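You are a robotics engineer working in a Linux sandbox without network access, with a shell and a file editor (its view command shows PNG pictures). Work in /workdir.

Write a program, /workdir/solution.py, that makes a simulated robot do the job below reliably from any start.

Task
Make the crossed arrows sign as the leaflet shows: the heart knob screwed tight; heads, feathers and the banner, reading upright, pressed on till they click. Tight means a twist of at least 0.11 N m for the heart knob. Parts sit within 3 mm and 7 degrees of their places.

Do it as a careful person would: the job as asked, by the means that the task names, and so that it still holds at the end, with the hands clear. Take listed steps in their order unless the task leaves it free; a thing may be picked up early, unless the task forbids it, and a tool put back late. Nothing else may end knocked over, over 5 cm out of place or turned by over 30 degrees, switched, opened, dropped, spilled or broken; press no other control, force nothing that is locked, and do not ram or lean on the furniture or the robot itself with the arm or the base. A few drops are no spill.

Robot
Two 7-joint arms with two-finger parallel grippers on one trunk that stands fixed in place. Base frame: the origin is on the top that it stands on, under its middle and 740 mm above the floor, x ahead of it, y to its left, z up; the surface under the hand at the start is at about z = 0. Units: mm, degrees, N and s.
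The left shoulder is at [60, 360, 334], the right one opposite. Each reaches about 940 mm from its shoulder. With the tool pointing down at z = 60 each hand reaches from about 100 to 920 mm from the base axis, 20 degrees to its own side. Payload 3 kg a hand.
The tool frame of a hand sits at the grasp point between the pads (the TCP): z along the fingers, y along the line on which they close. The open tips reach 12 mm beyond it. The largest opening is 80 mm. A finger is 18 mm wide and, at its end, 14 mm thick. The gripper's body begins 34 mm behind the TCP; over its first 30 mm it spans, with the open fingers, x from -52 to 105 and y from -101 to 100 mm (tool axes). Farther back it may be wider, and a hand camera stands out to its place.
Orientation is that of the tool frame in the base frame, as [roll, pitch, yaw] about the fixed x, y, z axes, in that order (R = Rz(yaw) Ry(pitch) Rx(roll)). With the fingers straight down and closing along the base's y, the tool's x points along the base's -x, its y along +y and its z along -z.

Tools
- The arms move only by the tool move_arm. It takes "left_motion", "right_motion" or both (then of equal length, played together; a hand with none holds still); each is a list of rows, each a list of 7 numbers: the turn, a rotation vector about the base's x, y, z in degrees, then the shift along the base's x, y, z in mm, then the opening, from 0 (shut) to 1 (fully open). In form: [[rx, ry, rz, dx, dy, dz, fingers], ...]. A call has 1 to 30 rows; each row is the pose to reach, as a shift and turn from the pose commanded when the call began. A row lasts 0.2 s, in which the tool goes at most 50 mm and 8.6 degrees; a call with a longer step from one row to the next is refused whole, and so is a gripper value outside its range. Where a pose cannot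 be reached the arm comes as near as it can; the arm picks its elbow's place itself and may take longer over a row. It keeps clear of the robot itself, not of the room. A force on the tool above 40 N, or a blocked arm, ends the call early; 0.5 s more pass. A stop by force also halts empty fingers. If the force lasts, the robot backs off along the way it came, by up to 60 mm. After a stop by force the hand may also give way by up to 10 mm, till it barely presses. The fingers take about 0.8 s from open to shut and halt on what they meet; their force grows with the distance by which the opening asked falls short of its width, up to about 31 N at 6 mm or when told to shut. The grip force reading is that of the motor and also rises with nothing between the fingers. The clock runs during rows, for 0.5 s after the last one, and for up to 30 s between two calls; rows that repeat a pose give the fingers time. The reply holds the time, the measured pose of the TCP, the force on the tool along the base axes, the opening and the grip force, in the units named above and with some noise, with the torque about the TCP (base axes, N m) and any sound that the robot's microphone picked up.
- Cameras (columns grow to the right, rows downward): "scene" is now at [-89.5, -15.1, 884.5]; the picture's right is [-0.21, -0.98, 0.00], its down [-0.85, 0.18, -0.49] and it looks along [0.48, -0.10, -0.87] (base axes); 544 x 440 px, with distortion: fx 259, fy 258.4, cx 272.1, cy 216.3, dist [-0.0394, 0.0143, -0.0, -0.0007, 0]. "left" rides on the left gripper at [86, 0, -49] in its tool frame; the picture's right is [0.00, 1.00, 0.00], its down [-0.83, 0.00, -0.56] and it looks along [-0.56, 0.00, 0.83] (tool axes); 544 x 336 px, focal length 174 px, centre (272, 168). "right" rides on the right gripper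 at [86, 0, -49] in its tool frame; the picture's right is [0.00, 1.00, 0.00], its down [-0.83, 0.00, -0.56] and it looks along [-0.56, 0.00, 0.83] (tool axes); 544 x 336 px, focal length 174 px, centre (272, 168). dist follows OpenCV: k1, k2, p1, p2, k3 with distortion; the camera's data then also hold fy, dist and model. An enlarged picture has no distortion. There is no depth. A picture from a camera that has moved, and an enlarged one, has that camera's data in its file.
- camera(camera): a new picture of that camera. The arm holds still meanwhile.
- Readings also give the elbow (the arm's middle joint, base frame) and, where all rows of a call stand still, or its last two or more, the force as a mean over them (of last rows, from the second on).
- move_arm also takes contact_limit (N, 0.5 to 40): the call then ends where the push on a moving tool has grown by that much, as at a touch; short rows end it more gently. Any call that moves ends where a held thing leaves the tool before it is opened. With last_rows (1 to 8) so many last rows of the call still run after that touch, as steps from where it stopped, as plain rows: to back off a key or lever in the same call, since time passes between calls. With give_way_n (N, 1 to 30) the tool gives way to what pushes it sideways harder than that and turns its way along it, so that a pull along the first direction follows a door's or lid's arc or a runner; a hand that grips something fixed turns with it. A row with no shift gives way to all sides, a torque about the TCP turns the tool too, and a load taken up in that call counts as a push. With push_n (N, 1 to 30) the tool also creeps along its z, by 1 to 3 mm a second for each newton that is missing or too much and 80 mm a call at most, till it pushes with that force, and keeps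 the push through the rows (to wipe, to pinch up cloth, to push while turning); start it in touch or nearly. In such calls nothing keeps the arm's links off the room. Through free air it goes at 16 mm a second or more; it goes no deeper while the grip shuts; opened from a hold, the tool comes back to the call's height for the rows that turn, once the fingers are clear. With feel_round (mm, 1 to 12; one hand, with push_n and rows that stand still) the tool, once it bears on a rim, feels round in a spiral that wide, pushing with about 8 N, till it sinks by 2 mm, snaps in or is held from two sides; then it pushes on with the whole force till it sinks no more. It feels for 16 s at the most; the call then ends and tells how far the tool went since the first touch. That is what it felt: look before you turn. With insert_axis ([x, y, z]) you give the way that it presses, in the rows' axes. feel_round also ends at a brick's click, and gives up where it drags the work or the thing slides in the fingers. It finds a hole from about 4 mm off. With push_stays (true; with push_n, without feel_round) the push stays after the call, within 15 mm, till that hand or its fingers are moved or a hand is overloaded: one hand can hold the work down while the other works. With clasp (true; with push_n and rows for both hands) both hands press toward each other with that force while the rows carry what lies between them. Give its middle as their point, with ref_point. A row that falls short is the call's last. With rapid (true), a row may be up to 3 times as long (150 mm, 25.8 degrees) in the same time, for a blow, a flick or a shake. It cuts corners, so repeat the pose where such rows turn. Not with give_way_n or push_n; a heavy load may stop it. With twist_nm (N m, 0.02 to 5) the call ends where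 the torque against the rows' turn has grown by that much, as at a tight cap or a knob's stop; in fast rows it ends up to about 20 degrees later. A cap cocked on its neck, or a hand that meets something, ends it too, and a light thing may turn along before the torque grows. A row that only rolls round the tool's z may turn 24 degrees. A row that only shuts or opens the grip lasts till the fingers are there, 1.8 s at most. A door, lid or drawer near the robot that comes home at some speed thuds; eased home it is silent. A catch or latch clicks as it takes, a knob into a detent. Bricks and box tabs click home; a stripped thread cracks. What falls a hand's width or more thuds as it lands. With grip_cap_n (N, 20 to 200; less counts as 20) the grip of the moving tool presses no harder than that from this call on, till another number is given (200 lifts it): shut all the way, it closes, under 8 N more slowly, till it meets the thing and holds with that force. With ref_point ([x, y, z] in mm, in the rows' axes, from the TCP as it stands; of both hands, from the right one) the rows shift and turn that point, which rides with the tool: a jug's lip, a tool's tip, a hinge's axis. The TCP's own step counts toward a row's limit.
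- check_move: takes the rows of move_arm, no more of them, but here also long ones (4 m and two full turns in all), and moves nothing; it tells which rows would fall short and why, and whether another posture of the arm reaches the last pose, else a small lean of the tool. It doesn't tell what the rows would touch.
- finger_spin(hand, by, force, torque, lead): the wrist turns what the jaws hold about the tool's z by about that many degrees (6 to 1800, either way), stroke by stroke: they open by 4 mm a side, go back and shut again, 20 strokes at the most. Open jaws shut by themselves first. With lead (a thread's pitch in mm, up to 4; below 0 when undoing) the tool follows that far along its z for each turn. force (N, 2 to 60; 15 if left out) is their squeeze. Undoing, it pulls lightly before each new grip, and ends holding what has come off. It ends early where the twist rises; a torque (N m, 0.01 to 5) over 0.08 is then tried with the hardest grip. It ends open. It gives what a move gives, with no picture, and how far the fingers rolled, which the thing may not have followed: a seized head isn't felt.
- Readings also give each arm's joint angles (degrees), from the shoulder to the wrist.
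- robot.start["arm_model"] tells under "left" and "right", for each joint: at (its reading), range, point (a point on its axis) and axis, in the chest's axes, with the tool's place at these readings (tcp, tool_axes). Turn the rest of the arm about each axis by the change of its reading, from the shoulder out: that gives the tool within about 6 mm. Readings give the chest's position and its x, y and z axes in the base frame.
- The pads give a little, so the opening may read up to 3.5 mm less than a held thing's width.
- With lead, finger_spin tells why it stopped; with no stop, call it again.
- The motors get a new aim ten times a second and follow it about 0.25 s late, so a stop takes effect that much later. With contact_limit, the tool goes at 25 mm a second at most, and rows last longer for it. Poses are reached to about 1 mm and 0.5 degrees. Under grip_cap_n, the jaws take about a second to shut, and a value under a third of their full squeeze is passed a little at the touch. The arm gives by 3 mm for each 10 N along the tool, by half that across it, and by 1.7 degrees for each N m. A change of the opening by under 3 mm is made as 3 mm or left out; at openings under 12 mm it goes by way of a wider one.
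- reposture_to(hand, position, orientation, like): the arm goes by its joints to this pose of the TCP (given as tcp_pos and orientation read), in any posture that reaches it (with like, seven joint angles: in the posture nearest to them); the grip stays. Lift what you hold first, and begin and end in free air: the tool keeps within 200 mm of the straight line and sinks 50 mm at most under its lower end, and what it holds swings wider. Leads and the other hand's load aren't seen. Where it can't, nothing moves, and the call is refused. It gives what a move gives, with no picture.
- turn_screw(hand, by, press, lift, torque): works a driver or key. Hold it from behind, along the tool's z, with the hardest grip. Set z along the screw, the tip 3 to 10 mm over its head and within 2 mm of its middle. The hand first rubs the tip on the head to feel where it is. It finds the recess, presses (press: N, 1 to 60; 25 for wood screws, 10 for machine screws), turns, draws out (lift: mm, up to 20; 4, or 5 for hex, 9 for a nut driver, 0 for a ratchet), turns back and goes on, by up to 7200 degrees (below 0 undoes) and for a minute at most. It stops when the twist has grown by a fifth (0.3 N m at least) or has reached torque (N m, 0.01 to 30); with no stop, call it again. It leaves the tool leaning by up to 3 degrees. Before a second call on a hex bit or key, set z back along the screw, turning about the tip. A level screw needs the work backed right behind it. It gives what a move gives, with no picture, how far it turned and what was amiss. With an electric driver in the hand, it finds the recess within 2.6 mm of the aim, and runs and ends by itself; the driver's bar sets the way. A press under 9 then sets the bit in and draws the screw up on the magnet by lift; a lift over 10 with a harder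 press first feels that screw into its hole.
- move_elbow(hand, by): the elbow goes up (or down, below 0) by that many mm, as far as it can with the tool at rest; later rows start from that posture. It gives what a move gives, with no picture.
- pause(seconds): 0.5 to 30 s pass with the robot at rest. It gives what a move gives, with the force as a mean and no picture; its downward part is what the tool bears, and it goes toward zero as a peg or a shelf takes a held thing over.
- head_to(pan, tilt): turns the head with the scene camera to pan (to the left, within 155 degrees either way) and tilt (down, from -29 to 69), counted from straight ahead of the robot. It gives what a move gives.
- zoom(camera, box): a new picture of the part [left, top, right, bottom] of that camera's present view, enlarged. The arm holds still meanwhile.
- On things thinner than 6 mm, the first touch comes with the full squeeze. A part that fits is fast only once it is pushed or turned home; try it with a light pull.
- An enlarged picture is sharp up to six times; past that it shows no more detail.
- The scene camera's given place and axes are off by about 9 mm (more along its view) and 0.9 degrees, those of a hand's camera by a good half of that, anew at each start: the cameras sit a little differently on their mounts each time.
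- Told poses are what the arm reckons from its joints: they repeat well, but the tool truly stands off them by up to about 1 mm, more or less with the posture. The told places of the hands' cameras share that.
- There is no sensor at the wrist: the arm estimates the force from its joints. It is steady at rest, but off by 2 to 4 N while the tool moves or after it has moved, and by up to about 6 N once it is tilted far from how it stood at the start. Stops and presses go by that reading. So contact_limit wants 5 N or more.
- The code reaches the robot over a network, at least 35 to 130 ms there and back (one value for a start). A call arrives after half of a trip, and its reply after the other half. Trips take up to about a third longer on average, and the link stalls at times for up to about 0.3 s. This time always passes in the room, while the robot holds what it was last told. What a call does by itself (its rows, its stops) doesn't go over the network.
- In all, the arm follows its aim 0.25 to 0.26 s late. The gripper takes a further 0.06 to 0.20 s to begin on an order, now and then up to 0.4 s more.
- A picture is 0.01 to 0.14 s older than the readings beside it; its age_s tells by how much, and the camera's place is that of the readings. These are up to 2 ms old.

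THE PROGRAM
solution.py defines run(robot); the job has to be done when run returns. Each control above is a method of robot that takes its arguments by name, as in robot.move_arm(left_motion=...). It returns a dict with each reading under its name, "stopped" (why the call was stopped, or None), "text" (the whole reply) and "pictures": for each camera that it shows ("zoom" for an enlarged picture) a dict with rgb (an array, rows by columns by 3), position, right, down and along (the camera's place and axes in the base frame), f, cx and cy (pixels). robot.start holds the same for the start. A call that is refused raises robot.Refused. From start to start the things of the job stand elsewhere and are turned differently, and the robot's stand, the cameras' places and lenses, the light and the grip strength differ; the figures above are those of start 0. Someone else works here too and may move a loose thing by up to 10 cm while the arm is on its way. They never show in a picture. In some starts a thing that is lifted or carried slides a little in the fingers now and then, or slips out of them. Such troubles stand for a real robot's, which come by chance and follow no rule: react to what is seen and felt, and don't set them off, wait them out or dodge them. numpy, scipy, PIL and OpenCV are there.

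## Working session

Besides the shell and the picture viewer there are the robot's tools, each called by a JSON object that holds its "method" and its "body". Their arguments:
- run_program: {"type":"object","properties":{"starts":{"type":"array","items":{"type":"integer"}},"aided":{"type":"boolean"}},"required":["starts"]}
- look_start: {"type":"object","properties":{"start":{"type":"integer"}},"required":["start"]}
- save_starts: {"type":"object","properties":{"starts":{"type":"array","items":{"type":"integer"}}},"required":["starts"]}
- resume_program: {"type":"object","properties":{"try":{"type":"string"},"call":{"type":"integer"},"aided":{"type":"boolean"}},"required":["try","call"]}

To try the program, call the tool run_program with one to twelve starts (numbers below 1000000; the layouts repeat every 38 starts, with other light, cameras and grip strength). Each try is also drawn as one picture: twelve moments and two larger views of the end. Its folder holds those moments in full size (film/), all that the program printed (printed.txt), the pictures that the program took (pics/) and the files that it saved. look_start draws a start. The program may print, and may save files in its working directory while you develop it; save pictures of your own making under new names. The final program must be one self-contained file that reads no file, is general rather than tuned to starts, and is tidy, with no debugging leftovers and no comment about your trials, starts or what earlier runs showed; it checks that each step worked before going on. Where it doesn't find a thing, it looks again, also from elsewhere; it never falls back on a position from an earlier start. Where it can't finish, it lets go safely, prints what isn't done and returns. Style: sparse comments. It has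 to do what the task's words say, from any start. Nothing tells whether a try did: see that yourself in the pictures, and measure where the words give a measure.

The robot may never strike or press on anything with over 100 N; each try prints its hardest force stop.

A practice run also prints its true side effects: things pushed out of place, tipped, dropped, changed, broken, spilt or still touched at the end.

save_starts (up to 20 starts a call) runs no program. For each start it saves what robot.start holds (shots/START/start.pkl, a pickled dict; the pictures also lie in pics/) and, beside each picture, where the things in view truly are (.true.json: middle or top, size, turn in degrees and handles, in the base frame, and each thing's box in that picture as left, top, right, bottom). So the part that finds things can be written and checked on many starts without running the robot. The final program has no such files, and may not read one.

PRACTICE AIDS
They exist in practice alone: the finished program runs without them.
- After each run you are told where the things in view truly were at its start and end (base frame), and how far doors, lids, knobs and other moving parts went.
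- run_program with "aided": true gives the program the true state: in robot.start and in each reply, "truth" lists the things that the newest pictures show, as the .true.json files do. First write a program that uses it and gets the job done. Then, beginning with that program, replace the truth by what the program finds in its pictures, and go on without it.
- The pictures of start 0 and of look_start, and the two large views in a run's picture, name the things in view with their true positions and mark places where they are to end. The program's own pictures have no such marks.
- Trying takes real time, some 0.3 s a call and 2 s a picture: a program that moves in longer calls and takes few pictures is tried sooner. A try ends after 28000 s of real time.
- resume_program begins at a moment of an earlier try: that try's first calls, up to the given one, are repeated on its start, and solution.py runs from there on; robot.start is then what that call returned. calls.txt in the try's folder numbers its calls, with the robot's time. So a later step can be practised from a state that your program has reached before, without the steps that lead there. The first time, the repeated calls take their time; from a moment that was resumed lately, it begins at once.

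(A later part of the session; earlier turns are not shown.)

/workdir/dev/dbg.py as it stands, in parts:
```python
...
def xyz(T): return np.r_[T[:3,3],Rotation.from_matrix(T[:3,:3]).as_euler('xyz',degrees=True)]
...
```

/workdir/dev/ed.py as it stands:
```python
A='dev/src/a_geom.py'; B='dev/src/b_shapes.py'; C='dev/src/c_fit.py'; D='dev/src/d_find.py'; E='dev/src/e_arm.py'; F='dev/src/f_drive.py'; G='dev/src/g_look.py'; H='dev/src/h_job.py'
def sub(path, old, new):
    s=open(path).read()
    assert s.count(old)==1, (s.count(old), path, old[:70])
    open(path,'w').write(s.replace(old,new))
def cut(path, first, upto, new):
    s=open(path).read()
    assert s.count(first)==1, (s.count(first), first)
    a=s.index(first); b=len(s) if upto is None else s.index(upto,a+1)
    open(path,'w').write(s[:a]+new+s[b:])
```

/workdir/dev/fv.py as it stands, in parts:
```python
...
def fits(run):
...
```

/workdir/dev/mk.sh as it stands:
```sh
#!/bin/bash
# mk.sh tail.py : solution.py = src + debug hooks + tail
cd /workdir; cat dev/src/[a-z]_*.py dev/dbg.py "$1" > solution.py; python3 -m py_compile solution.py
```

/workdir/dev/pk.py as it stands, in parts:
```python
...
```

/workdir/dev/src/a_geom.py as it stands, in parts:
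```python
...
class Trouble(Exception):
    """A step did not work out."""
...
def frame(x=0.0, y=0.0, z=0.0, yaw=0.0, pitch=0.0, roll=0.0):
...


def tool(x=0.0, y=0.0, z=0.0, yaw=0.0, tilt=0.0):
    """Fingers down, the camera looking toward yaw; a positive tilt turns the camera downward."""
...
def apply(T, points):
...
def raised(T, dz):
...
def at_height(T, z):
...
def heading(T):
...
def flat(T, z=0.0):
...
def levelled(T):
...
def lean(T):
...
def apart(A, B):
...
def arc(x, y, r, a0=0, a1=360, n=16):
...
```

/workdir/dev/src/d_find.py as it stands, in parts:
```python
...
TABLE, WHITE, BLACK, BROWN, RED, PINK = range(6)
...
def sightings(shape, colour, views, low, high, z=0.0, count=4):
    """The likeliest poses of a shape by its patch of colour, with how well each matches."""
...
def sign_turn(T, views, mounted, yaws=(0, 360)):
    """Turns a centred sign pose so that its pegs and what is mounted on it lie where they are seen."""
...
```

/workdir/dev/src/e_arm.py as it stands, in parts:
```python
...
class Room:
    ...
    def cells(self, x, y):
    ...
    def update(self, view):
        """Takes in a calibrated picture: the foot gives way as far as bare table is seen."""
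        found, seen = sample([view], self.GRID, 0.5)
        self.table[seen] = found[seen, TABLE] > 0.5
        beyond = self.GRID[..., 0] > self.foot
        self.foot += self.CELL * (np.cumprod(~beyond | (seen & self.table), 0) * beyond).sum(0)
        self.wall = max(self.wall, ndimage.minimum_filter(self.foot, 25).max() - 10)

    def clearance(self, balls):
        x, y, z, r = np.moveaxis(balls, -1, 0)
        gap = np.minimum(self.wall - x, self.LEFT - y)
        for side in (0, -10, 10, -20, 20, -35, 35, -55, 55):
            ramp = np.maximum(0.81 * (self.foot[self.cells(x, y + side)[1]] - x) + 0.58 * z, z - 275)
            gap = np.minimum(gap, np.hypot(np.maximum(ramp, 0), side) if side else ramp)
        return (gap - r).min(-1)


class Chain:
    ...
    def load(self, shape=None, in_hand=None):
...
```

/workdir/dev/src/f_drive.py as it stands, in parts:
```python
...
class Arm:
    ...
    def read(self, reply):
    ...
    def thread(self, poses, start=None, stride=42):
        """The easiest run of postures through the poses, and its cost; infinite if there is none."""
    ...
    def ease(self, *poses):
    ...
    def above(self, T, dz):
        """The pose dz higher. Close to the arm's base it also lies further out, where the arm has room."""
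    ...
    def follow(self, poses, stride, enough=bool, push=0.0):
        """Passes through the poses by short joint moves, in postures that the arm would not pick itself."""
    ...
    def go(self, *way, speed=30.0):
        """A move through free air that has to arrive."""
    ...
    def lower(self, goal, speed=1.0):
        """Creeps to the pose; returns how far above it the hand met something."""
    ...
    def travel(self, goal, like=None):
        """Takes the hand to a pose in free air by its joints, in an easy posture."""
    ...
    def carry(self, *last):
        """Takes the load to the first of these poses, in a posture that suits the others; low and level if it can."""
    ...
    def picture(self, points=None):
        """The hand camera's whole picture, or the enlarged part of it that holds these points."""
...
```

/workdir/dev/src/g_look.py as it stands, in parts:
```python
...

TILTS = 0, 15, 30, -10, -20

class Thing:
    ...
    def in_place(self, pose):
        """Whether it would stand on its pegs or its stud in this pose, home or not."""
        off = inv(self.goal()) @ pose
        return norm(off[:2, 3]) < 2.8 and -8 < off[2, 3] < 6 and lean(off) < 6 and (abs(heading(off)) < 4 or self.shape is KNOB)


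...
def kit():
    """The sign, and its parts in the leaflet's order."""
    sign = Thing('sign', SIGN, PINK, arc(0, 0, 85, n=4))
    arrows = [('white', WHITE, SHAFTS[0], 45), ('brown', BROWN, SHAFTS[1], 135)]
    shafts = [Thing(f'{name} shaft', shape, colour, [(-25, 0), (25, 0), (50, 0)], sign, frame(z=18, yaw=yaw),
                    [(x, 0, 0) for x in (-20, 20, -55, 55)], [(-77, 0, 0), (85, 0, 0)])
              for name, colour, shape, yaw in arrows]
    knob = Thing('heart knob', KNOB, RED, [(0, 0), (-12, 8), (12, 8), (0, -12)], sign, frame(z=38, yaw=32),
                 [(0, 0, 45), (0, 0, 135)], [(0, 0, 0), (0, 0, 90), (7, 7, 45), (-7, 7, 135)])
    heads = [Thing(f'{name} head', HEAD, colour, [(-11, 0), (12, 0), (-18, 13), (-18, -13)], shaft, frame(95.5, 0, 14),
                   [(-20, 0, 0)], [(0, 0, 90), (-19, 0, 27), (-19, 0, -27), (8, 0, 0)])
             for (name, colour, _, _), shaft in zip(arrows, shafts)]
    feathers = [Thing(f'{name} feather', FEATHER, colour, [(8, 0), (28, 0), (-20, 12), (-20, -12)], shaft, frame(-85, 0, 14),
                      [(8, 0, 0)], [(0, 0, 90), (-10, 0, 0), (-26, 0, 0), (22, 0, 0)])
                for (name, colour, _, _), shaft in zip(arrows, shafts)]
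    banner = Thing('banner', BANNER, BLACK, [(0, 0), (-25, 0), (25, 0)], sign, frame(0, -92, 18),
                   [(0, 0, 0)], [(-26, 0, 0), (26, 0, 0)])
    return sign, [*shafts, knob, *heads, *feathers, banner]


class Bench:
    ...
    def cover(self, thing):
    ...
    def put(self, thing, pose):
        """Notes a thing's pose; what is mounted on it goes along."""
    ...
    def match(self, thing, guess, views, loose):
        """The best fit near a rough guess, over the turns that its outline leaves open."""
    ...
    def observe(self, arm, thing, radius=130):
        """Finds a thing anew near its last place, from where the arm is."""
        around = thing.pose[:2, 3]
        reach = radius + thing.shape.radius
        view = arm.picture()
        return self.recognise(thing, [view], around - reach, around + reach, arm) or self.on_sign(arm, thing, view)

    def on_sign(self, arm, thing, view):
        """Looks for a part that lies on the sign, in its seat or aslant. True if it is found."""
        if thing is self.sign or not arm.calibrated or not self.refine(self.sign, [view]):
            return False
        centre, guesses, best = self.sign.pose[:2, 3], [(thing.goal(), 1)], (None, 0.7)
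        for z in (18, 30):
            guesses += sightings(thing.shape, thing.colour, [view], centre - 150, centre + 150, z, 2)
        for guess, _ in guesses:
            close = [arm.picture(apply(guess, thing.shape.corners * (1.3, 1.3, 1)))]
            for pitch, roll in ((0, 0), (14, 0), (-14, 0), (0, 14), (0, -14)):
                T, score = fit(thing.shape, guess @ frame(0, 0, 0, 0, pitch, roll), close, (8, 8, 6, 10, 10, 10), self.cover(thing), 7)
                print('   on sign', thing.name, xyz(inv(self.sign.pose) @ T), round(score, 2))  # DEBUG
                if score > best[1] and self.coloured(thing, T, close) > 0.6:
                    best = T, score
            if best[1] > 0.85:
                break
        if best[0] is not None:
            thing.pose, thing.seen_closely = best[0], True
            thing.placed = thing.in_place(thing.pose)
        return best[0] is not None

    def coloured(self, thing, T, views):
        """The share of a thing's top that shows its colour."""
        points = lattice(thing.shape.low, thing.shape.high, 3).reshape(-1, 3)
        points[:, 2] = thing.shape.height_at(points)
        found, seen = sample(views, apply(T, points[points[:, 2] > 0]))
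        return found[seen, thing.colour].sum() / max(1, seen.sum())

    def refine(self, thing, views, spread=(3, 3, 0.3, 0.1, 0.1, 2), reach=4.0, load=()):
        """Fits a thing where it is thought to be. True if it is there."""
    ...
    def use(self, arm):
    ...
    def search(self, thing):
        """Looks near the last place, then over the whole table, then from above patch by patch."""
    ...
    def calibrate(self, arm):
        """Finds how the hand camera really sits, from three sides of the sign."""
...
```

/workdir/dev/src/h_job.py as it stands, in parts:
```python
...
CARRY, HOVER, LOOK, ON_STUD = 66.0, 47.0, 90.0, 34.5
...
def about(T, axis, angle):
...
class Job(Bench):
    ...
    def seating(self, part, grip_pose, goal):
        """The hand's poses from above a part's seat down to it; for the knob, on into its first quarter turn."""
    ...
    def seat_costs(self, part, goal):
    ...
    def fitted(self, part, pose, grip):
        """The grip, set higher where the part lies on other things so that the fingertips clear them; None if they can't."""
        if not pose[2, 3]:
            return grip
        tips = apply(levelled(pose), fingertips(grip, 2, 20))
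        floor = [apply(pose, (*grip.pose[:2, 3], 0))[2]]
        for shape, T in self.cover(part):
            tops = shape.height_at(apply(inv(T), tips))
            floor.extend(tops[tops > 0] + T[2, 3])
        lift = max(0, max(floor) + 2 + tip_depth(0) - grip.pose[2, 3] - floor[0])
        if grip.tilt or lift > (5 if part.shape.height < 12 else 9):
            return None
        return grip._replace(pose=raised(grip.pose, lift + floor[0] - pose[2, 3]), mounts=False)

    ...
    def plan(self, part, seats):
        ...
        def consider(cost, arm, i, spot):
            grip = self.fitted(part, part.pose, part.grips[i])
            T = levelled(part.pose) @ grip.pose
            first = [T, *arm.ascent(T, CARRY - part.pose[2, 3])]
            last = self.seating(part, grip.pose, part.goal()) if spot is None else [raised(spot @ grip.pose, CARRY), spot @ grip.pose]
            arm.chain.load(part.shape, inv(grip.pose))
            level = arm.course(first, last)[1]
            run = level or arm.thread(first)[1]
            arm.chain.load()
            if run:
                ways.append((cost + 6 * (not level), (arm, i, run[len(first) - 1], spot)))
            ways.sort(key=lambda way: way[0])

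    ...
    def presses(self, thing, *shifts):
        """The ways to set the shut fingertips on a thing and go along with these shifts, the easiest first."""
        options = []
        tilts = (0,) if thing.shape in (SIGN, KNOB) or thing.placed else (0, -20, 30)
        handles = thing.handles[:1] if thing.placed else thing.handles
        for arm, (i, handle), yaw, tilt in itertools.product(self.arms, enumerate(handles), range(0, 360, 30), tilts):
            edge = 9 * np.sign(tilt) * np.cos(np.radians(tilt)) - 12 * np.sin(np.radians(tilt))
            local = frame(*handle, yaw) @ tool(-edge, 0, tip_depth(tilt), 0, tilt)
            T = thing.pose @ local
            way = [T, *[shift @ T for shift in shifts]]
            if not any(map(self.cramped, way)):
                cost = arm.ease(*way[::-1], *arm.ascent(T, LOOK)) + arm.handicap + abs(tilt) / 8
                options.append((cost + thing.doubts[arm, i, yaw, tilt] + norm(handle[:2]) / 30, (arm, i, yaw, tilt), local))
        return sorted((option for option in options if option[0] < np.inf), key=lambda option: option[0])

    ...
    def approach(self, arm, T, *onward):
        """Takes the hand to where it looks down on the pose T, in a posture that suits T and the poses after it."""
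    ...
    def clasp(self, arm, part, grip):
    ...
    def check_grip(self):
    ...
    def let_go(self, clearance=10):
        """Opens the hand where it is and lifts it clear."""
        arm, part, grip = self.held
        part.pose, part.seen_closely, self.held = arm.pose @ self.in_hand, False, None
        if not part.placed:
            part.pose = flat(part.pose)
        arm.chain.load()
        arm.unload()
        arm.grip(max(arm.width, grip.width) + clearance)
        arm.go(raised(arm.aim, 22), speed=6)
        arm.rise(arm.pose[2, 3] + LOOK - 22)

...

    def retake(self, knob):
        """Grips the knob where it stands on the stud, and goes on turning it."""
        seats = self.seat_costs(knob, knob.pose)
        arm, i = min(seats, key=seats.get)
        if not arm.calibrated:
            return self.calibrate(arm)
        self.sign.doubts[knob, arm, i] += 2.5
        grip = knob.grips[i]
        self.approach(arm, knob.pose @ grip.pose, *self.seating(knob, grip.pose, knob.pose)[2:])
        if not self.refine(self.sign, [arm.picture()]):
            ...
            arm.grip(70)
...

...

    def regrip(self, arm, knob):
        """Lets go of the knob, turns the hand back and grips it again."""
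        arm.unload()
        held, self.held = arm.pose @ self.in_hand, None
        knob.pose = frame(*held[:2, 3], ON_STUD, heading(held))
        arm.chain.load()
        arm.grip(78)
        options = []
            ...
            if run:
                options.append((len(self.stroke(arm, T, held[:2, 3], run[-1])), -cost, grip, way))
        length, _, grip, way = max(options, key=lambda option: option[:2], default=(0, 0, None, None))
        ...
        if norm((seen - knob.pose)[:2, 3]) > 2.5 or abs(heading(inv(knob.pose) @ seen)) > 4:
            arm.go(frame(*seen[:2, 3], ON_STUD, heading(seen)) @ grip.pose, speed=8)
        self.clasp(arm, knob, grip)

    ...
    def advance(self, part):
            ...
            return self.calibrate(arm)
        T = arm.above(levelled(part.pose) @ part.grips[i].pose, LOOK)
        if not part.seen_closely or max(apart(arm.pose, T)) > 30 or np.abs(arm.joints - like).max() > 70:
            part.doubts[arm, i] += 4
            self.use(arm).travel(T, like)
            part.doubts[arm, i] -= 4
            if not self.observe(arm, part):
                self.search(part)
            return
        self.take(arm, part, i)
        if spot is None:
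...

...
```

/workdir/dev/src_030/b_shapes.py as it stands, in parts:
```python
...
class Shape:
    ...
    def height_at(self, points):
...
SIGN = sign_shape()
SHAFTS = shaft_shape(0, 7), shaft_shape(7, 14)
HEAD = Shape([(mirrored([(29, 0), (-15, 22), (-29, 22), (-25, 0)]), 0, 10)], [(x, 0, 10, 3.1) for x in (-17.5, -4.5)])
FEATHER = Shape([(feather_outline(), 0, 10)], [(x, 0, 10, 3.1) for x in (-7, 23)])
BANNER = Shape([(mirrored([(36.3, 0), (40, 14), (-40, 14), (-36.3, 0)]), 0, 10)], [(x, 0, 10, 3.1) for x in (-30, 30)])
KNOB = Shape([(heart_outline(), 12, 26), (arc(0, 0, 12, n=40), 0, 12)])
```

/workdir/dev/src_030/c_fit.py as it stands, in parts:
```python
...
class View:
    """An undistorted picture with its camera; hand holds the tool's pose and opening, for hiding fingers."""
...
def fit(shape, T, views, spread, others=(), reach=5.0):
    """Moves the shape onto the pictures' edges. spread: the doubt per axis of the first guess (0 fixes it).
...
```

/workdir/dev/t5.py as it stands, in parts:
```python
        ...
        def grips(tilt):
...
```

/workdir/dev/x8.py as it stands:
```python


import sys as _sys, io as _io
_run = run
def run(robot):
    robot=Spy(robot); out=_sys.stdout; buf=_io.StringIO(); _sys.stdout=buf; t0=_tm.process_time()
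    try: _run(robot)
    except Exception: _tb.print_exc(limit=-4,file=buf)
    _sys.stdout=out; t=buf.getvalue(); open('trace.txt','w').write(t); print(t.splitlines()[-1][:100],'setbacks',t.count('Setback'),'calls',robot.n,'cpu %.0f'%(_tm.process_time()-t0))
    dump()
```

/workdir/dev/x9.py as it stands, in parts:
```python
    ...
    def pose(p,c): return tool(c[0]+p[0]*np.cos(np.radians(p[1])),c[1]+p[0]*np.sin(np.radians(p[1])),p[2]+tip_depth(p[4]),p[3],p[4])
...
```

```bash
cd /workdir; python3 - <<'EOF'
exec(open('dev/ed.py').read())
sub(E,'0.81 * (self.foot[self.cells(x, y + side)[1]] - x) + 0.58 * z','0.89 * (self.foot[self.cells(x, y + side)[1]] - x) + 0.45 * z')
sub(E,'ndimage.minimum_filter(self.foot, 25).max() - 10)','ndimage.minimum_filter(self.foot, 25).max() - 35)')
sub(G,'TILTS = 0, 15, 30, -10, -20','TILTS = 0, 15, 30, 45, -10, -20')
sub(G,'frame(z=38, yaw=32)','frame(z=38, yaw=29)')
sub(G,'''        return norm(off[:2, 3]) < 2.8 and -8 < off[2, 3] < 6 and lean(off) < 6 and (abs(heading(off)) < 4 or self.shape is KNOB)
''','''        if self.shape is KNOB:
            return norm(off[:2, 3]) < 6 and -10 < off[2, 3] < 2 and lean(off) < 10
        return norm(off[:2, 3]) < 2.8 and -4 < off[2, 3] < 6 and lean(off) < 6 and abs(heading(off)) < 4
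''')
sub(H,'''else (0, -20, 30)''','''else (0, -20, 45)''')
cut(H,'    def retake(self','    def regrip(self','''    def knob_height(self, arm, knob):
        """Measures how the knob stands on the stud."""
        centred = frame(*self.sign.pose[:2, 3], ON_STUD)
        views = [arm.picture(apply(centred, KNOB.corners * 1.5))]
        T, score = fit(KNOB, self.match(knob, centred, views, 0.2)[0], views, (2, 2, 4, 0.3, 0.3, 4), self.cover(knob), 3)
        print('    on stud', xyz(inv(self.sign.pose) @ T), round(score, 2))  # DEBUG
        if score < 0.7 or not knob.in_place(T):
            knob.placed = knob.seen_closely = False
            raise Trouble('the knob is not on the stud')
        knob.pose = frame(*T[:2, 3], ON_STUD, heading(T))
        return T[2, 3]

    def retake(self, knob):
        """Grips the knob where it stands on the stud, and goes on turning it."""
        seats = self.seat_costs(knob, knob.pose)
        arm, i = min(seats, key=seats.get)
        if not arm.calibrated:
            return self.calibrate(arm)
        self.sign.doubts[knob, arm, i] += 2.5
        grip, before = knob.grips[i], knob.pose
        self.approach(arm, knob.pose @ grip.pose, *self.seating(knob, grip.pose, knob.pose)[2:])
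        if not self.refine(self.sign, [arm.picture()]):
            return self.search(self.sign)
        self.knob_height(arm, knob)
        if apart(before, knob.pose)[1] < 20:
            arm.grip(70)
            arm.go(raised(knob.pose @ grip.pose, 30))
            if arm.lower(knob.pose @ grip.pose, 1.5) > 2:
                raise Trouble('something is in the way beside the knob')
            self.clasp(arm, knob, grip)
            self.screw(knob)

    def screw(self, knob):
        """Turns the held knob home, stroke by stroke, bearing down so that the sign stays put."""
        arm, push, twists = self.held[0], 10, [0.0]

        def rising():
            twists.append(arm.moment[2])
            last = twists[-2:] - np.median(twists)
            return last[-1] > 0.26 or last.mean() > 0.17 or arm.pose[2, 3] < 52

        for _ in range(40):
            poses = self.stroke(arm, knob, arm.aim, arm.joints)
            if not poses:
                self.regrip(arm, knob)
                continue
            try:
                stopped = arm.follow([arm.aim, *poses], 8, rising, push)
                print('    turn', len(poses), np.round(np.array(twists[-len(poses) - 1:]) * 100), arm.force, arm.joints.round())  # DEBUG
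                if stopped and self.twist_ahead(arm) > np.median(twists) + 0.18:
                    break
            except Trouble:
                pass
            push = min(20, push + 4 * (self.track(arm, knob) > 5))
        else:
            raise Trouble('the knob does not get tight')
        self.sign.seen_closely = False
        self.put(self.sign, frame(*(arm.pose @ self.in_hand)[:2, 3], 0, heading(self.sign.pose)))
        self.let_go(20)
        if self.knob_height(arm, knob) > 34:
            raise Trouble('the knob is not yet down')
        knob.pose, knob.done = at_height(knob.pose, 32), True

    def stroke(self, arm, knob, T, start):
        """The poses through which the hand can turn the knob from T. They lie close where the heart stands upright."""
        T, turned = tool(*T[:3, 3], heading(T) + 180), heading(inv(self.sign.pose) @ knob.pose)
        angles = sorted((turned - mark) % 360 for mark in (-1, 4, *range(45, 360, 45)))
        poses = [T] + [about(T, knob.pose[:2, 3], -angle) for angle in angles if 3 < angle < 290]
        return next((poses[1:n] for n in range(len(poses), 1, -1) if arm.thread(poses[:n], start, 8)[0] < np.inf), [])

    def twist_ahead(self, arm):
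        """The twist that the held knob takes over the next few degrees."""
        twists, axis = [], (arm.pose @ self.in_hand)[:2, 3]
        arm.follow([about(arm.aim, axis, -angle) for angle in (3, 5)], 8, lambda: twists.append(arm.moment[2]), 15)
        print('    twist', np.round(np.array(twists) * 100), arm.force, arm.width)  # DEBUG
        return np.mean(twists or 0)

    def track(self, arm, knob):
        """Finds the sign under the held knob; returns how far it has turned along."""
        self.check_grip()
        held, view = arm.pose @ self.in_hand, arm.picture()
        held, before = frame(*held[:2, 3], ON_STUD, heading(held)), frame(*held[:2, 3], 0, heading(self.sign.pose))
        shafts = [(part.shape, part.colour, part.seat) for part in self.parts if part.shape in SHAFTS]
        self.put(self.sign, sign_turn(before, [view], shafts, (-100, 12)))
        knob.pose = held
        if not self.refine(self.sign, [view], reach=6.0) or arm.pose[2, 3] < 52:
            self.sign.seen_closely = False
            raise Trouble('the sign is not under the knob as it should be')
        knob.pose = held
        print('    track', xyz(inv(self.sign.pose) @ held)[[0, 1, 5]], 'along %.1f' % heading(inv(self.sign.pose) @ before))  # DEBUG
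        return heading(inv(self.sign.pose) @ before)

''')
sub(H,'''        held, self.held = arm.pose @ self.in_hand, None
        knob.pose = frame(*held[:2, 3], ON_STUD, heading(held))
        arm.chain.load()
''','''        knob.pose, self.held = at_height(knob.pose, ON_STUD), None
        arm.chain.load()
''')
sub(H,'self.stroke(arm, T, held[:2, 3], run[-1])','self.stroke(arm, knob, T, run[-1])')
sub(H,'''            arm.go(frame(*seen[:2, 3], ON_STUD, heading(seen)) @ grip.pose, speed=8)
''','''            knob.pose = frame(*seen[:2, 3], ON_STUD, heading(seen))
            arm.go(knob.pose @ grip.pose, speed=8)
''')
sub(H,'''        T = arm.above(levelled(part.pose) @ part.grips[i].pose, LOOK)
        if not part.seen_closely or max(apart(arm.pose, T)) > 30 or np.abs(arm.joints - like).max() > 70:
            part.doubts[arm, i] += 4
            self.use(arm).travel(T, like)
            part.doubts[arm, i] -= 4
            if not self.observe(arm, part):
                self.search(part)
            return
''','''        T, before, known = arm.above(levelled(part.pose) @ part.grips[i].pose, LOOK), part.pose, part.seen_closely
        if not known or max(apart(arm.pose, T)) > 30 or np.abs(arm.joints - like).max() > 50:
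            part.doubts[arm, i] += 4
            self.use(arm).travel(T, like)
            part.doubts[arm, i] -= 4
            if not self.observe(arm, part):
                return self.search(part)
            if not known or part.placed or max(apart(before, part.pose)) > 8:
                return
''')
sub(H,'''        grip = self.fitted(part, part.pose, part.grips[i])
        part.doubts[arm, i] += 3
''','''        grip = self.fitted(part, part.pose, part.grips[i])
        part.doubts[arm, i] += 3
        if grip is None:
            raise Trouble(f'the fingers have no room beside the {part.name}')
''')
EOF
dev/mk.sh dev/x8.py; cd dev; (python3 t19.py 0 3 7 14 22 27 28 > /tmp/a.txt 2>&1 &  python3 t19.py 6 11 18 35 16 19 > /tmp/b.txt 2>&1; wait); cat /tmp/a.txt /tmp/b.txt; python3 t43.py | tail -1
```

```text
0 sign [332 -38 -87] r l rrelay0 lrelay45 r l r l 6s
3 sign [ 381 -510  -85] r r r DRAG(142,-459) lrelay-20 r r r 5s
7 sign [ 325 -470  -89] r r r r r r r r 5s
14 sign [391  -8 -92] r l lrelay-20 r r r l lrelay-10 9s
22 sign [385  15  89] r l lrelay-20 l r r l SHIFT 7s
27 sign [ 361 -124  -96] r l rrelay0 r lrelay0 l r r 9s
28 sign [ 330 -417   -8] r r ? r r r r r 5s
6 sign [374 -13 -84] r l r l r r l r 4s
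11 sign [ 339 -441  -87] DRAG(438,-181) r ? r r lrelay0 r rrelay0!4 7s
18 sign [263 -32  78] DRAG(496,30) l r lrelay-20 l r lrelay-10 l 8s
35 sign [ 320 -247  -88] l r r rrelay45 l lrelay-10 r ? 10s
16 sign [ 349 -422   10] r r r r r r r r 5s
19 sign [ 344 -394 -104] l r r rrelay0 r l r SHIFT 5s
presses [(np.float64(7.3), 'right', (3, 270, 45)), (np.float64(7.4), 'right', (3, 240, 45)), (np.float64(7.6), 'right', (3, 300, 45)), (np.float64(7.9), 'right', (3, 210, 45)), (np.float64(8.2), 'right', (0, 300, 45)), (np.float64(8.5), 'right', (0, 240, 45)), (np.float64(8.6), 'right', (0, 270, 45)), (np.float64(9.0), 'right', (1, 300, 45))] 1.2708673477172852
```

```bash
cd /workdir; python3 dev/pk.py 030_start44 3 0.7 175 178 187 190 209 228; python3 - <<'EOF'
import pickle
L=pickle.load(open('/workdir/runs/030_start44/log.pkl','rb'))
print([(i,L[i][0][0]) for i in range(170,232) if L[i][0] in('camera','zoom')])
EOF
```

```text
[(175, 'c'), (176, 'z'), (177, 'z'), (178, 'z'), (179, 'z'), (181, 'c'), (182, 'z'), (183, 'z'), (184, 'z'), (185, 'z'), (187, 'c'), (188, 'z'), (189, 'z'), (190, 'z'), (192, 'c'), (193, 'z'), (194, 'z'), (195, 'z'), (199, 'z'), (209, 'c'), (210, 'z'), (211, 'z'), (212, 'z'), (216, 'z'), (228, 'c'), (229, 'z'), (230, 'z'), (231, 'z')]
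```

View /workdir/dev/v.png

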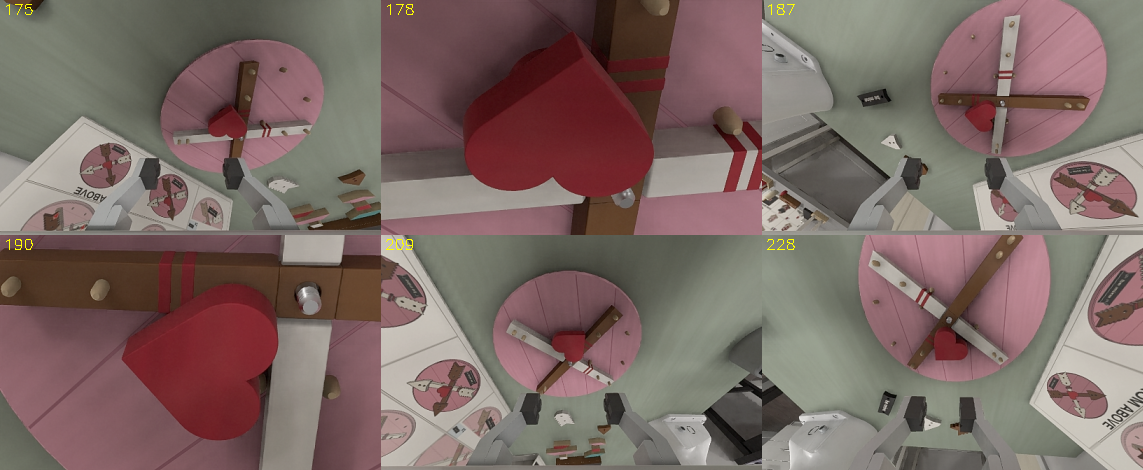

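```bash
cd /workdir; cat > dev/t46.py <<'EOF'
from vis import *
import time
run='030_start44'; L=load(run); FT=pickle.load(open(f'runs/{run}/fits.pkl','rb')); S=[SIGN, *SHAFTS, HEAD, FEATHER, BANNER, KNOB]
def mk(v):
    call,pose,hand,table=v; w=View(next(iter(L[call][2]['pictures'].values())),table,hand=hand); w.pose=pose; w.eye=pose[:3,3]; return w
def first(call,k): return next(f for f in FT if f[3][0][0]==call and f[1]==k)
for cam,zoom in ((175,178),(187,190),(209,211),(228,230)):
    f=first(zoom,6); others=[(S[k],P) for k,P in f[5]]; whole=mk(first(cam,0)[3][0]); close=[mk(f[3][0])]; sign=others[0][1]; c=sign[:2,3]
    t=time.time(); res=[]
    for z in (18,30):
        for g,patch in sightings(KNOB,RED,[whole],c-150,c+150,z,1):
            for yaw in range(0,360,60):
                T,s=fit(KNOB,g@frame(yaw=yaw),close,(8,8,6,10,10,30),others,9); res.append((s,T))
    res.sort(key=lambda r:-r[0]); print(zoom,'stage1',[round(r[0],2) for r in res[:4]],round(time.time()-t,1)); out=[]
    for s,T in res[:3]:
        for p,r in ((0,0),(14,0),(-14,0),(0,14),(0,-14)):
            U,s=fit(KNOB,levelled(T)@frame(0,0,13)@frame(0,0,0,0,p,r)@frame(0,0,-13),close,(8,8,6,10,10,20),others,7); U,s=fit(KNOB,U,close,(8,8,6,10,10,20),others,4); out.append((s,U))
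    out.sort(key=lambda r:-r[0])
    for s,U in out[:3]: print('   ',round(s,2),(lambda T:np.r_[T[:3,3],Rotation.from_matrix(T[:3,:3]).as_euler('xyz',degrees=True)])(inv(sign)@U).round(1))
    print('   ',round(time.time()-t,1))
EOF
cd dev; python3 t46.py
```

```text
178 stage1 [np.float64(0.98), np.float64(0.82), np.float64(0.73), np.float64(0.67)] 0.7
    0.98 [33.5 -7.9 18.2 -0.4  4.5 37. ]
    0.98 [33.5 -7.9 18.2 -0.4  4.5 37. ]
    0.98 [33.5 -7.9 18.2 -0.4  4.5 37. ]
    1.9
190 stage1 [np.float64(1.0), np.float64(0.69), np.float64(0.67), np.float64(0.62)] 0.6
    1.0 [35.2 -7.1 18.1 -0.4  4.1 37. ]
    1.0 [35.2 -7.1 18.1 -0.4  4.1 37. ]
    1.0 [35.2 -7.1 18.1 -0.4  4.1 37. ]
    1.8
211 stage1 [np.float64(0.96), np.float64(0.87), np.float64(0.8), np.float64(0.76)] 0.4
    0.95 [33.7 -7.6 18.9  0.8  4.8 37.7]
    0.95 [33.5 -7.8 18.6  0.3  4.7 37.4]
    0.95 [33.6 -7.9 18.7 -0.1  4.5 37.2]
    0.9
230 stage1 [np.float64(1.0), np.float64(1.0), np.float64(0.84), np.float64(0.82)] 0.6
    1.0 [34.7 -7.8 19.4 -1.4  4.1 37.1]
    1.0 [34.7 -7.8 19.4 -1.4  4.  37.1]
    1.0 [34.7 -7.8 19.4 -1.4  4.1 37.1]
    1.3
```

```bash
cd /workdir; python3 - <<'EOF'
exec(open('dev/ed.py').read())
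sub(G,'or self.on_sign(arm, thing, view)','or self.aslant(arm, thing, view)')
cut(G,'    def on_sign(self','    def coloured','''    def aslant(self, arm, thing, view):
        """Looks for a part that is not flat on the table: in its seat, on the sign or across something. True if found."""
        if thing is self.sign or not arm.calibrated:
            return False
        shape, guesses, places = thing.shape, [thing.pose] * bool(thing.pose[2, 3]), [(thing.pose, 5)]
        if self.refine(self.sign, [view], reach=6.0):
            guesses.append(thing.goal())
            places = [(self.sign.pose, 18), (self.sign.pose, 30), *places]
        for T, z in places:
            guesses += [guess for guess, _ in sightings(shape, thing.colour, [view], T[:2, 3] - 170, T[:2, 3] + 170, z, 2)]
        turns = range(0, 360, 60) if shape is KNOB else (0, 180) if shape in SHAFTS else (0,)
        slants = [(0, 0), *arc(0, 0, min(14, 700 / shape.radius), n=4)]
        found, best = None, 0.8 if shape is KNOB else 0.7
        for guess in guesses:
            close = [arm.picture(apply(guess, shape.corners * (1.3, 1.3, 1)))]
            for yaw, slant in itertools.product(turns, slants):
                T = guess @ frame(0, 0, 0, yaw, *slant)
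                for reach in (9, 4):
                    T, score = fit(shape, T, close, (8, 8, 6, 10, 10, 20), self.cover(thing), reach)
                if score > best and -3 < T[2, 3] < 65 and self.coloured(thing, T, close) > 0.6:
                    found, best = T, score
            print('   aslant', thing.name, found is not None and xyz(inv(self.sign.pose) @ found), round(best, 2))  # DEBUG
            if best > 0.92:
                break
        if found is not None:
            thing.pose = flat(found) if found[2, 3] < 3 and lean(found) < 4 else found
            thing.seen_closely, thing.placed = True, thing.in_place(found)
        return found is not None

''')
sub(H,'''        for shape, T in self.cover(part):
            tops = shape.height_at(apply(inv(T), tips))
            floor.extend(tops[tops > 0] + T[2, 3])
''','''        for other in (self.sign, *self.parts):
            if other is not part and other.pose is not None:
                tops = other.shape.height_at(apply(inv(other.pose), tips))
                floor.extend(tops[tops > 0] + other.pose[2, 3])
''')
sub(H,'''        part.pose, part.seen_closely, self.held = arm.pose @ self.in_hand, False, None
        if not part.placed:
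            part.pose = flat(part.pose)
''','''        part.pose, part.seen_closely, self.held = arm.pose @ self.in_hand, False, None
        if not part.placed:
            part.pose = flat(part.pose)
''')
EOF
cat dev/x8.py > dev/x10.py; cat >> dev/x10.py <<'EOF'
_line_up = Job.line_up; _rng = np.random.default_rng(); _dropped = set()
def line_up(self):
    arm, part, _ = self.held
    if part.name not in _dropped:
        _dropped.add(part.name)
        for _ in range(20):
            goal = part.goal() @ frame(*_rng.uniform(-45, 45, 2), 0, _rng.uniform(-25, 25))
            T = flat(goal, CARRY) @ inv(self.in_hand)
            if arm.ease(T) < 4: break
        arm.carry(T); arm.grip(70); arm.grip(0); print('DROP', part.name, xyz(inv(self.sign.pose) @ goal))
        arm.picture(); t = [v for k, v in self.robot.truth.items() if all(w in k for w in part.name.split())]
        print('   truth', [(v['centre'], v.get('yaw'), v.get('tilt')) for v in t])
        self.check_grip()
    return _line_up(self)
Job.line_up = line_up
EOF
dev/mk.sh dev/x8.py
```

```text
(no output)
```

{"method": "run_program", "body": {"starts": [45,66,79,60,65,35]}}

```text
start 45: the program ran to its end; ended at 765 s after 658 calls; force stops 0; side effects: none; picture: runs/032_start45/film.png
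truly, at the start (base frame, mm): round sign middle [325.0, -470.0, 21.0], turned -90.0 degrees; white arrow shaft middle [320.0, -297.0, 12.0], turned 0.0 degrees; brown arrow shaft middle [338.0, -642.0, 12.0], turned 10.0 degrees; white arrow head middle [188.0, -674.0, 5.0], turned 4.0 degrees; white arrow feather middle [392.0, -199.0, 5.0], turned -37.0 degrees; brown arrow head middle [228.0, -224.0, 5.0], turned 171.0 degrees; brown arrow feather middle [357.0, -842.0, 5.0], turned 15.0 degrees; heart knob middle [433.0, -752.0, 13.0], turned -164.0 degrees; word banner middle [88.0, -758.0, 5.0], turned -153.0 degrees; red short wedge block middle [372.0, -17.0, 9.0], turned -3.0 degrees; pink long wedge block middle [378.0, 56.0, 9.0], turned 4.0 degrees; leaflet middle [565.0, -448.0, 133.0], turned -88.0 degrees; white square block middle [378.0, 127.0, 9.0], turned -176.0 degrees; pink slim slant block middle [233.0, -19.0, 9.0], turned 4.0 degrees
truly, at the end (base frame, mm): round sign middle [326.0, -469.0, 21.0], turned -92.0 degrees; white arrow shaft middle [326.0, -469.0, 29.0], turned -47.0 degrees; brown arrow shaft middle [326.0, -469.0, 29.0], turned 43.0 degrees; white arrow head middle [391.0, -539.0, 37.0], turned -47.0 degrees; white arrow feather middle [268.0, -407.0, 37.0], turned -47.0 degrees; brown arrow head middle [396.0, -404.0, 37.0], turned 43.0 degrees; brown arrow feather middle [264.0, -527.0, 37.0], turned 43.0 degrees; heart knob middle [324.0, -469.0, 45.0], turned -89.0 degrees; word banner middle [234.0, -466.0, 23.0], turned -91.0 degrees; pink long wedge block middle [378.0, 481.0, 9.0], turned 177.0 degrees; leaflet middle [582.0, 305.0, 133.0], turned -90.0 degrees; pink slim slant block middle [378.0, 556.0,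 9.0], turned 177.0 degrees; quilt frame middle [308.0, 305.0, 18.0], turned -90.0 degrees; teal wide slant block middle [378.0, 629.0, 9.0], turned 2.0 degrees; red short wedge block middle [226.0, 554.0, 9.0], turned -178.0 degrees; light switch rocker middle [684.0, -900.0, 453.0], turned to 7.0 degrees (shut -7.0, open 7.0)
truly, parts that move: light switch rocker turns from -7 (shut) to 7 (open) degrees: 7 at the start, 7 to 7 on the way, 7 at the end
The sign is finished. setbacks 2 calls 658 cpu 77

start 66: the program ran to its end; ended at 2202 s after 1887 calls; force stops 0; side effects: ca white feather is still touched; picture: runs/032_start66/film.png
truly, at the start (base frame, mm): round sign middle [330.0, -417.0, 21.0], turned -8.0 degrees; white arrow shaft middle [248.0, -234.0, 12.0], turned 3.0 degrees; brown arrow shaft middle [390.0, -609.0, 12.0], turned 2.0 degrees; white arrow head middle [381.0, -809.0, 5.0], turned -21.0 degrees; white arrow feather middle [412.0, -187.0, 5.0], turned -13.0 degrees; brown arrow head middle [254.0, -69.0, 5.0], turned -124.0 degrees; word banner middle [401.0, -687.0, 5.0], turned -25.0 degrees; red short wedge block middle [422.0, 33.0, 9.0], turned -3.0 degrees; leaflet middle [614.0, -414.0, 133.0], turned -90.0 degrees; pink long wedge block middle [428.0, 106.0, 9.0], turned 4.0 degrees; white square block middle [428.0, 177.0, 9.0], turned -176.0 degrees; pink slim slant block middle [283.0, 31.0, 9.0], turned 4.0 degrees; leaflet middle [632.0, 355.0, 133.0], turned -90.0 degrees; red square block middle [283.0, 104.0, 9.0], turned -178.0 degrees
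truly, at the end (base frame, mm): round sign middle [328.0, -417.0, 21.0], turned -9.0 degrees; white arrow shaft middle [328.0, -417.0, 29.0], turned 35.0 degrees; brown arrow shaft middle [328.0, -417.0, 29.0], turned 126.0 degrees; white arrow head middle [406.0, -362.0, 37.0], turned 35.0 degrees; white arrow feather middle [515.0, -498.0, 254.0], turned 67.0 degrees; brown arrow head middle [273.0, -340.0, 37.0], turned 126.0 degrees; heart knob middle [328.0, -419.0, 45.0], turned -8.0 degrees; word banner middle [401.0, -687.0, 5.0], turned -25.0 degrees; leaflet middle [614.0, -414.0, 133.0], turned -90.0 degrees; quilt frame middle [358.0, 355.0, 18.0], turned -90.0 degrees; pink long wedge block middle [428.0, 531.0, 9.0], turned 177.0 degrees; leaflet middle [632.0, 355.0, 133.0], turned -90.0 degrees; pink slim slant block middle [428.0, 606.0, 9.0], turned 177.0 degrees; red short wedge block middle [276.0, 604.0, 9.0], turned -178.0 degrees
truly, parts that move: light switch rocker turns from -7 (shut) to 7 (open) degrees: 7 at the start, 7 to 7 on the way, 7 at the end
RecursionError: maximum recursion depth exceeded setbacks 13 calls 1888 cpu 205

start 79: the program ran to its end; ended at 887 s after 770 calls; force stops 0; side effects: none; picture: runs/032_start79/film.png
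truly, at the start (base frame, mm): round sign middle [381.0, -510.0, 21.0], turned -85.0 degrees; white arrow shaft middle [358.0, -322.0, 12.0], turned -15.0 degrees; brown arrow shaft middle [88.0, -645.0, 12.0], turned -111.0 degrees; white arrow head middle [142.0, -459.0, 5.0], turned 42.0 degrees; white arrow feather middle [310.0, -202.0, 5.0], turned 146.0 degrees; brown arrow head middle [154.0, -264.0, 5.0], turned -112.0 degrees; brown arrow feather middle [189.0, -806.0, 5.0], turned -54.0 degrees; heart knob middle [378.0, -777.0, 13.0], turned 139.0 degrees; word banner middle [250.0, -712.0, 5.0], turned -179.0 degrees; red short wedge block middle [422.0, -67.0, 9.0], turned -3.0 degrees; pink long wedge block middle [428.0, 6.0, 9.0], turned 4.0 degrees; white square block middle [428.0, 77.0, 9.0], turned -176.0 degrees; leaflet middle [632.0, 255.0, 133.0], turned -90.0 degrees; pink slim slant block middle [283.0, -69.0, 9.0], turned 4.0 degrees; red square block middle [283.0, 4.0, 9.0], turned -178.0 degrees
truly, at the end (base frame, mm): round sign middle [383.0, -512.0, 21.0], turned -85.0 degrees; white arrow shaft middle [383.0, -512.0, 29.0], turned -40.0 degrees; brown arrow shaft middle [384.0, -512.0, 29.0], turned 50.0 degrees; white arrow head middle [456.0, -574.0, 37.0], turned -41.0 degrees; white arrow feather middle [319.0, -457.0, 37.0], turned -40.0 degrees; brown arrow head middle [445.0, -439.0, 37.0], turned 49.0 degrees; brown arrow feather middle [329.0, -576.0, 37.0], turned 50.0 degrees; heart knob middle [382.0, -512.0, 45.0], turned -83.0 degrees; word banner middle [292.0, -520.0, 23.0], turned -86.0 degrees; pink long wedge block middle [428.0, 431.0, 9.0], turned 177.0 degrees; pink slim slant block middle [428.0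, 506.0, 9.0], turned 177.0 degrees; red short wedge block middle [276.0, 504.0, 9.0], turned -178.0 degrees; teal wide slant block middle [428.0, 579.0, 9.0], turned 2.0 degrees; quilt frame middle [358.0, 255.0, 18.0], turned -90.0 degrees; leaflet middle [632.0, 255.0, 133.0], turned -90.0 degrees
truly, parts that move: light switch rocker turns from -7 (shut) to 7 (open) degrees: 7 at the start, 7 to 7 on the way, 7 at the end
The sign is finished. setbacks 3 calls 770 cpu 118

start 60: the program ran to its end; ended at 189 s after 146 calls; force stops 0; side effects: ca knob is still touched; picture: runs/032_start60/film.png
truly, at the start (base frame, mm): round sign middle [385.0, 15.0, 21.0], turned 89.0 degrees; white arrow shaft middle [412.0, 180.0, 12.0], turned 8.0 degrees; brown arrow shaft middle [276.0, -191.0, 12.0], turned 166.0 degrees; white arrow head middle [180.0, -33.0, 5.0], turned 150.0 degrees; white arrow feather middle [455.0, 309.0, 5.0], turned 145.0 degrees; brown arrow head middle [347.0, 275.0, 5.0], turned 25.0 degrees; brown arrow feather middle [460.0, -303.0, 5.0], turned 146.0 degrees; heart knob middle [263.0, -351.0, 13.0], turned -93.0 degrees; word banner middle [370.0, -382.0, 5.0], turned -179.0 degrees; leaflet middle [627.0, -8.0, 133.0], turned -89.0 degrees; light switch rocker middle [734.0, -450.0, 453.0], turned to 7.0 degrees (shut -7.0, open 7.0)
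truly, at the end (base frame, mm): round sign middle [385.0, 15.0, 21.0], turned 89.0 degrees; white arrow shaft middle [385.0, 15.0, 30.0], turned 134.0 degrees; brown arrow shaft middle [385.0, 15.0, 30.0], turned -137.0 degrees; white arrow head middle [180.0, -33.0, 5.0], turned 150.0 degrees; white arrow feather middle [455.0, 309.0, 5.0], turned 145.0 degrees; brown arrow head middle [347.0, 275.0, 5.0], turned 25.0 degrees; brown arrow feather middle [460.0, -303.0, 5.0], turned 146.0 degrees; heart knob middle [354.0, -136.0, 80.0], turned -156.0 degrees; word banner middle [370.0, -382.0, 5.0], turned -179.0 degrees; leaflet middle [627.0, -8.0, 133.0], turned -89.0 degrees
truly, parts that move: light switch rocker turns from -7 (shut) to 7 (open) degrees: 7 at the start, 7 to 7 on the way, 7 at the end
RecursionError: maximum recursion depth exceeded setbacks 0 calls 146 cpu 42

start 65: the program ran to its end; ended at 216 s after 149 calls; force stops 1, the hardest at 40 N; side effects: none; picture: runs/032_start65/film.png
truly, at the start (base frame, mm): round sign middle [361.0, -124.0, 21.0], turned -97.0 degrees; white arrow shaft middle [165.0, 198.0, 12.0], turned -121.0 degrees; brown arrow shaft middle [368.0, -303.0, 12.0], turned -11.0 degrees; white arrow head middle [255.0, -393.0, 5.0], turned 125.0 degrees; white arrow feather middle [393.0, 135.0, 5.0], turned 77.0 degrees; brown arrow head middle [160.0, -34.0, 5.0], turned -94.0 degrees; brown arrow feather middle [313.0, -499.0, 5.0], turned -177.0 degrees; heart knob middle [511.0, -401.0, 13.0], turned 91.0 degrees; word banner middle [390.0, -401.0, 5.0], turned -83.0 degrees; leaflet middle [629.0, -143.0, 133.0], turned -89.0 degrees; light switch rocker middle [734.0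, -550.0, 453.0], turned to 7.0 degrees (shut -7.0, open 7.0)
truly, at the end (base frame, mm): round sign middle [361.0, -124.0, 21.0], turned -97.0 degrees; white arrow shaft middle [361.0, -124.0, 30.0], turned -52.0 degrees; brown arrow shaft middle [361.0, -123.0, 30.0], turned 39.0 degrees; white arrow head middle [255.0, -393.0, 5.0], turned 125.0 degrees; white arrow feather middle [393.0, 135.0, 5.0], turned 77.0 degrees; brown arrow head middle [160.0, -34.0, 5.0], turned -94.0 degrees; brown arrow feather middle [313.0, -499.0, 5.0], turned -177.0 degrees; heart knob middle [514.0, -389.0, 13.0], turned 84.0 degrees; word banner middle [390.0, -401.0, 5.0], turned -83.0 degrees; white square block middle [428.0, 477.0, 9.0], turned -176.0 degrees; pink long wedge block middle [428.0, 406.0, 9.0], turned 4.0 degrees; teal wide slant block middle [283.0, 477.0, 9.0], turned -176.0 degrees; red square block middle [283.0, 404.0, 9.0], turned -178.0 degrees; red short wedge block middle [421.0, 333.0, 9.0], turned -3.0 degrees; pink slim slant block middle [283.0, 331.0, 9.0], turned 4.0 degrees; quilt frame middle [358.0, 655.0, 18.0], turned -90.0 degrees
truly, parts that move: light switch rocker turns from -7 (shut) to 7 (open) degrees: 7 at the start, 7 to 7 on the way, 7 at the end
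Not done: heart knob, white head, brown head, white feather, brown feather, banner. setbacks 12 calls 149 cpu 374

start 35: the program ran to its end; ended at 516 s after 383 calls; force stops 0; side effects: none; picture: runs/032_start35/film.png
truly, at the start (base frame, mm): round sign middle [320.0, -247.0, 21.0], turned -88.0 degrees; white arrow shaft middle [323.0, -42.0, 12.0], turned -4.0 degrees; brown arrow shaft middle [317.0, -494.0, 12.0], turned 102.0 degrees; white arrow head middle [160.0, -456.0, 5.0], turned -136.0 degrees; white arrow feather middle [124.0, -208.0, 5.0], turned 109.0 degrees; brown arrow head middle [444.0, 69.0, 5.0], turned 87.0 degrees; brown arrow feather middle [425.0, -553.0, 5.0], turned -173.0 degrees; heart knob middle [403.0, -667.0, 13.0], turned 100.0 degrees; leaflet middle [559.0, -285.0, 133.0], turned -90.0 degrees; red short wedge block middle [372.0, 183.0, 9.0], turned -3.0 degrees; light switch rocker middle [684.0, -700.0, 453.0], turned to 7.0 degrees (shut -7.0, open 7.0)
truly, at the end (base frame, mm): round sign middle [327.0, -248.0, 21.0], turned -88.0 degrees; white arrow shaft middle [328.0, -249.0, 29.0], turned -43.0 degrees; brown arrow shaft middle [327.0, -248.0, 29.0], turned 47.0 degrees; white arrow head middle [160.0, -456.0, 5.0], turned -136.0 degrees; white arrow feather middle [124.0, -208.0, 5.0], turned 109.0 degrees; brown arrow head middle [444.0, 69.0, 5.0], turned 87.0 degrees; brown arrow feather middle [425.0, -553.0, 5.0], turned -173.0 degrees; heart knob middle [326.0, -248.0, 45.0], turned -85.0 degrees; word banner middle [120.0, -592.0, 5.0], turned 75.0 degrees; leaflet middle [582.0, 505.0, 133.0], turned -90.0 degrees; quilt frame middle [308.0, 505.0, 18.0],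 turned -90.0 degrees; white square block middle [378.0, 327.0, 9.0], turned -176.0 degrees; teal wide slant block middle [233.0, 327.0, 9.0], turned -176.0 degrees; pink long wedge block middle [378.0, 256.0, 9.0], turned 4.0 degrees
truly, parts that move: light switch rocker turns from -7 (shut) to 7 (open) degrees: 7 at the start, 7 to 7 on the way, 7 at the end
Not done: white head, brown head, white feather, brown feather, banner. setbacks 13 calls 383 cpu 66
```

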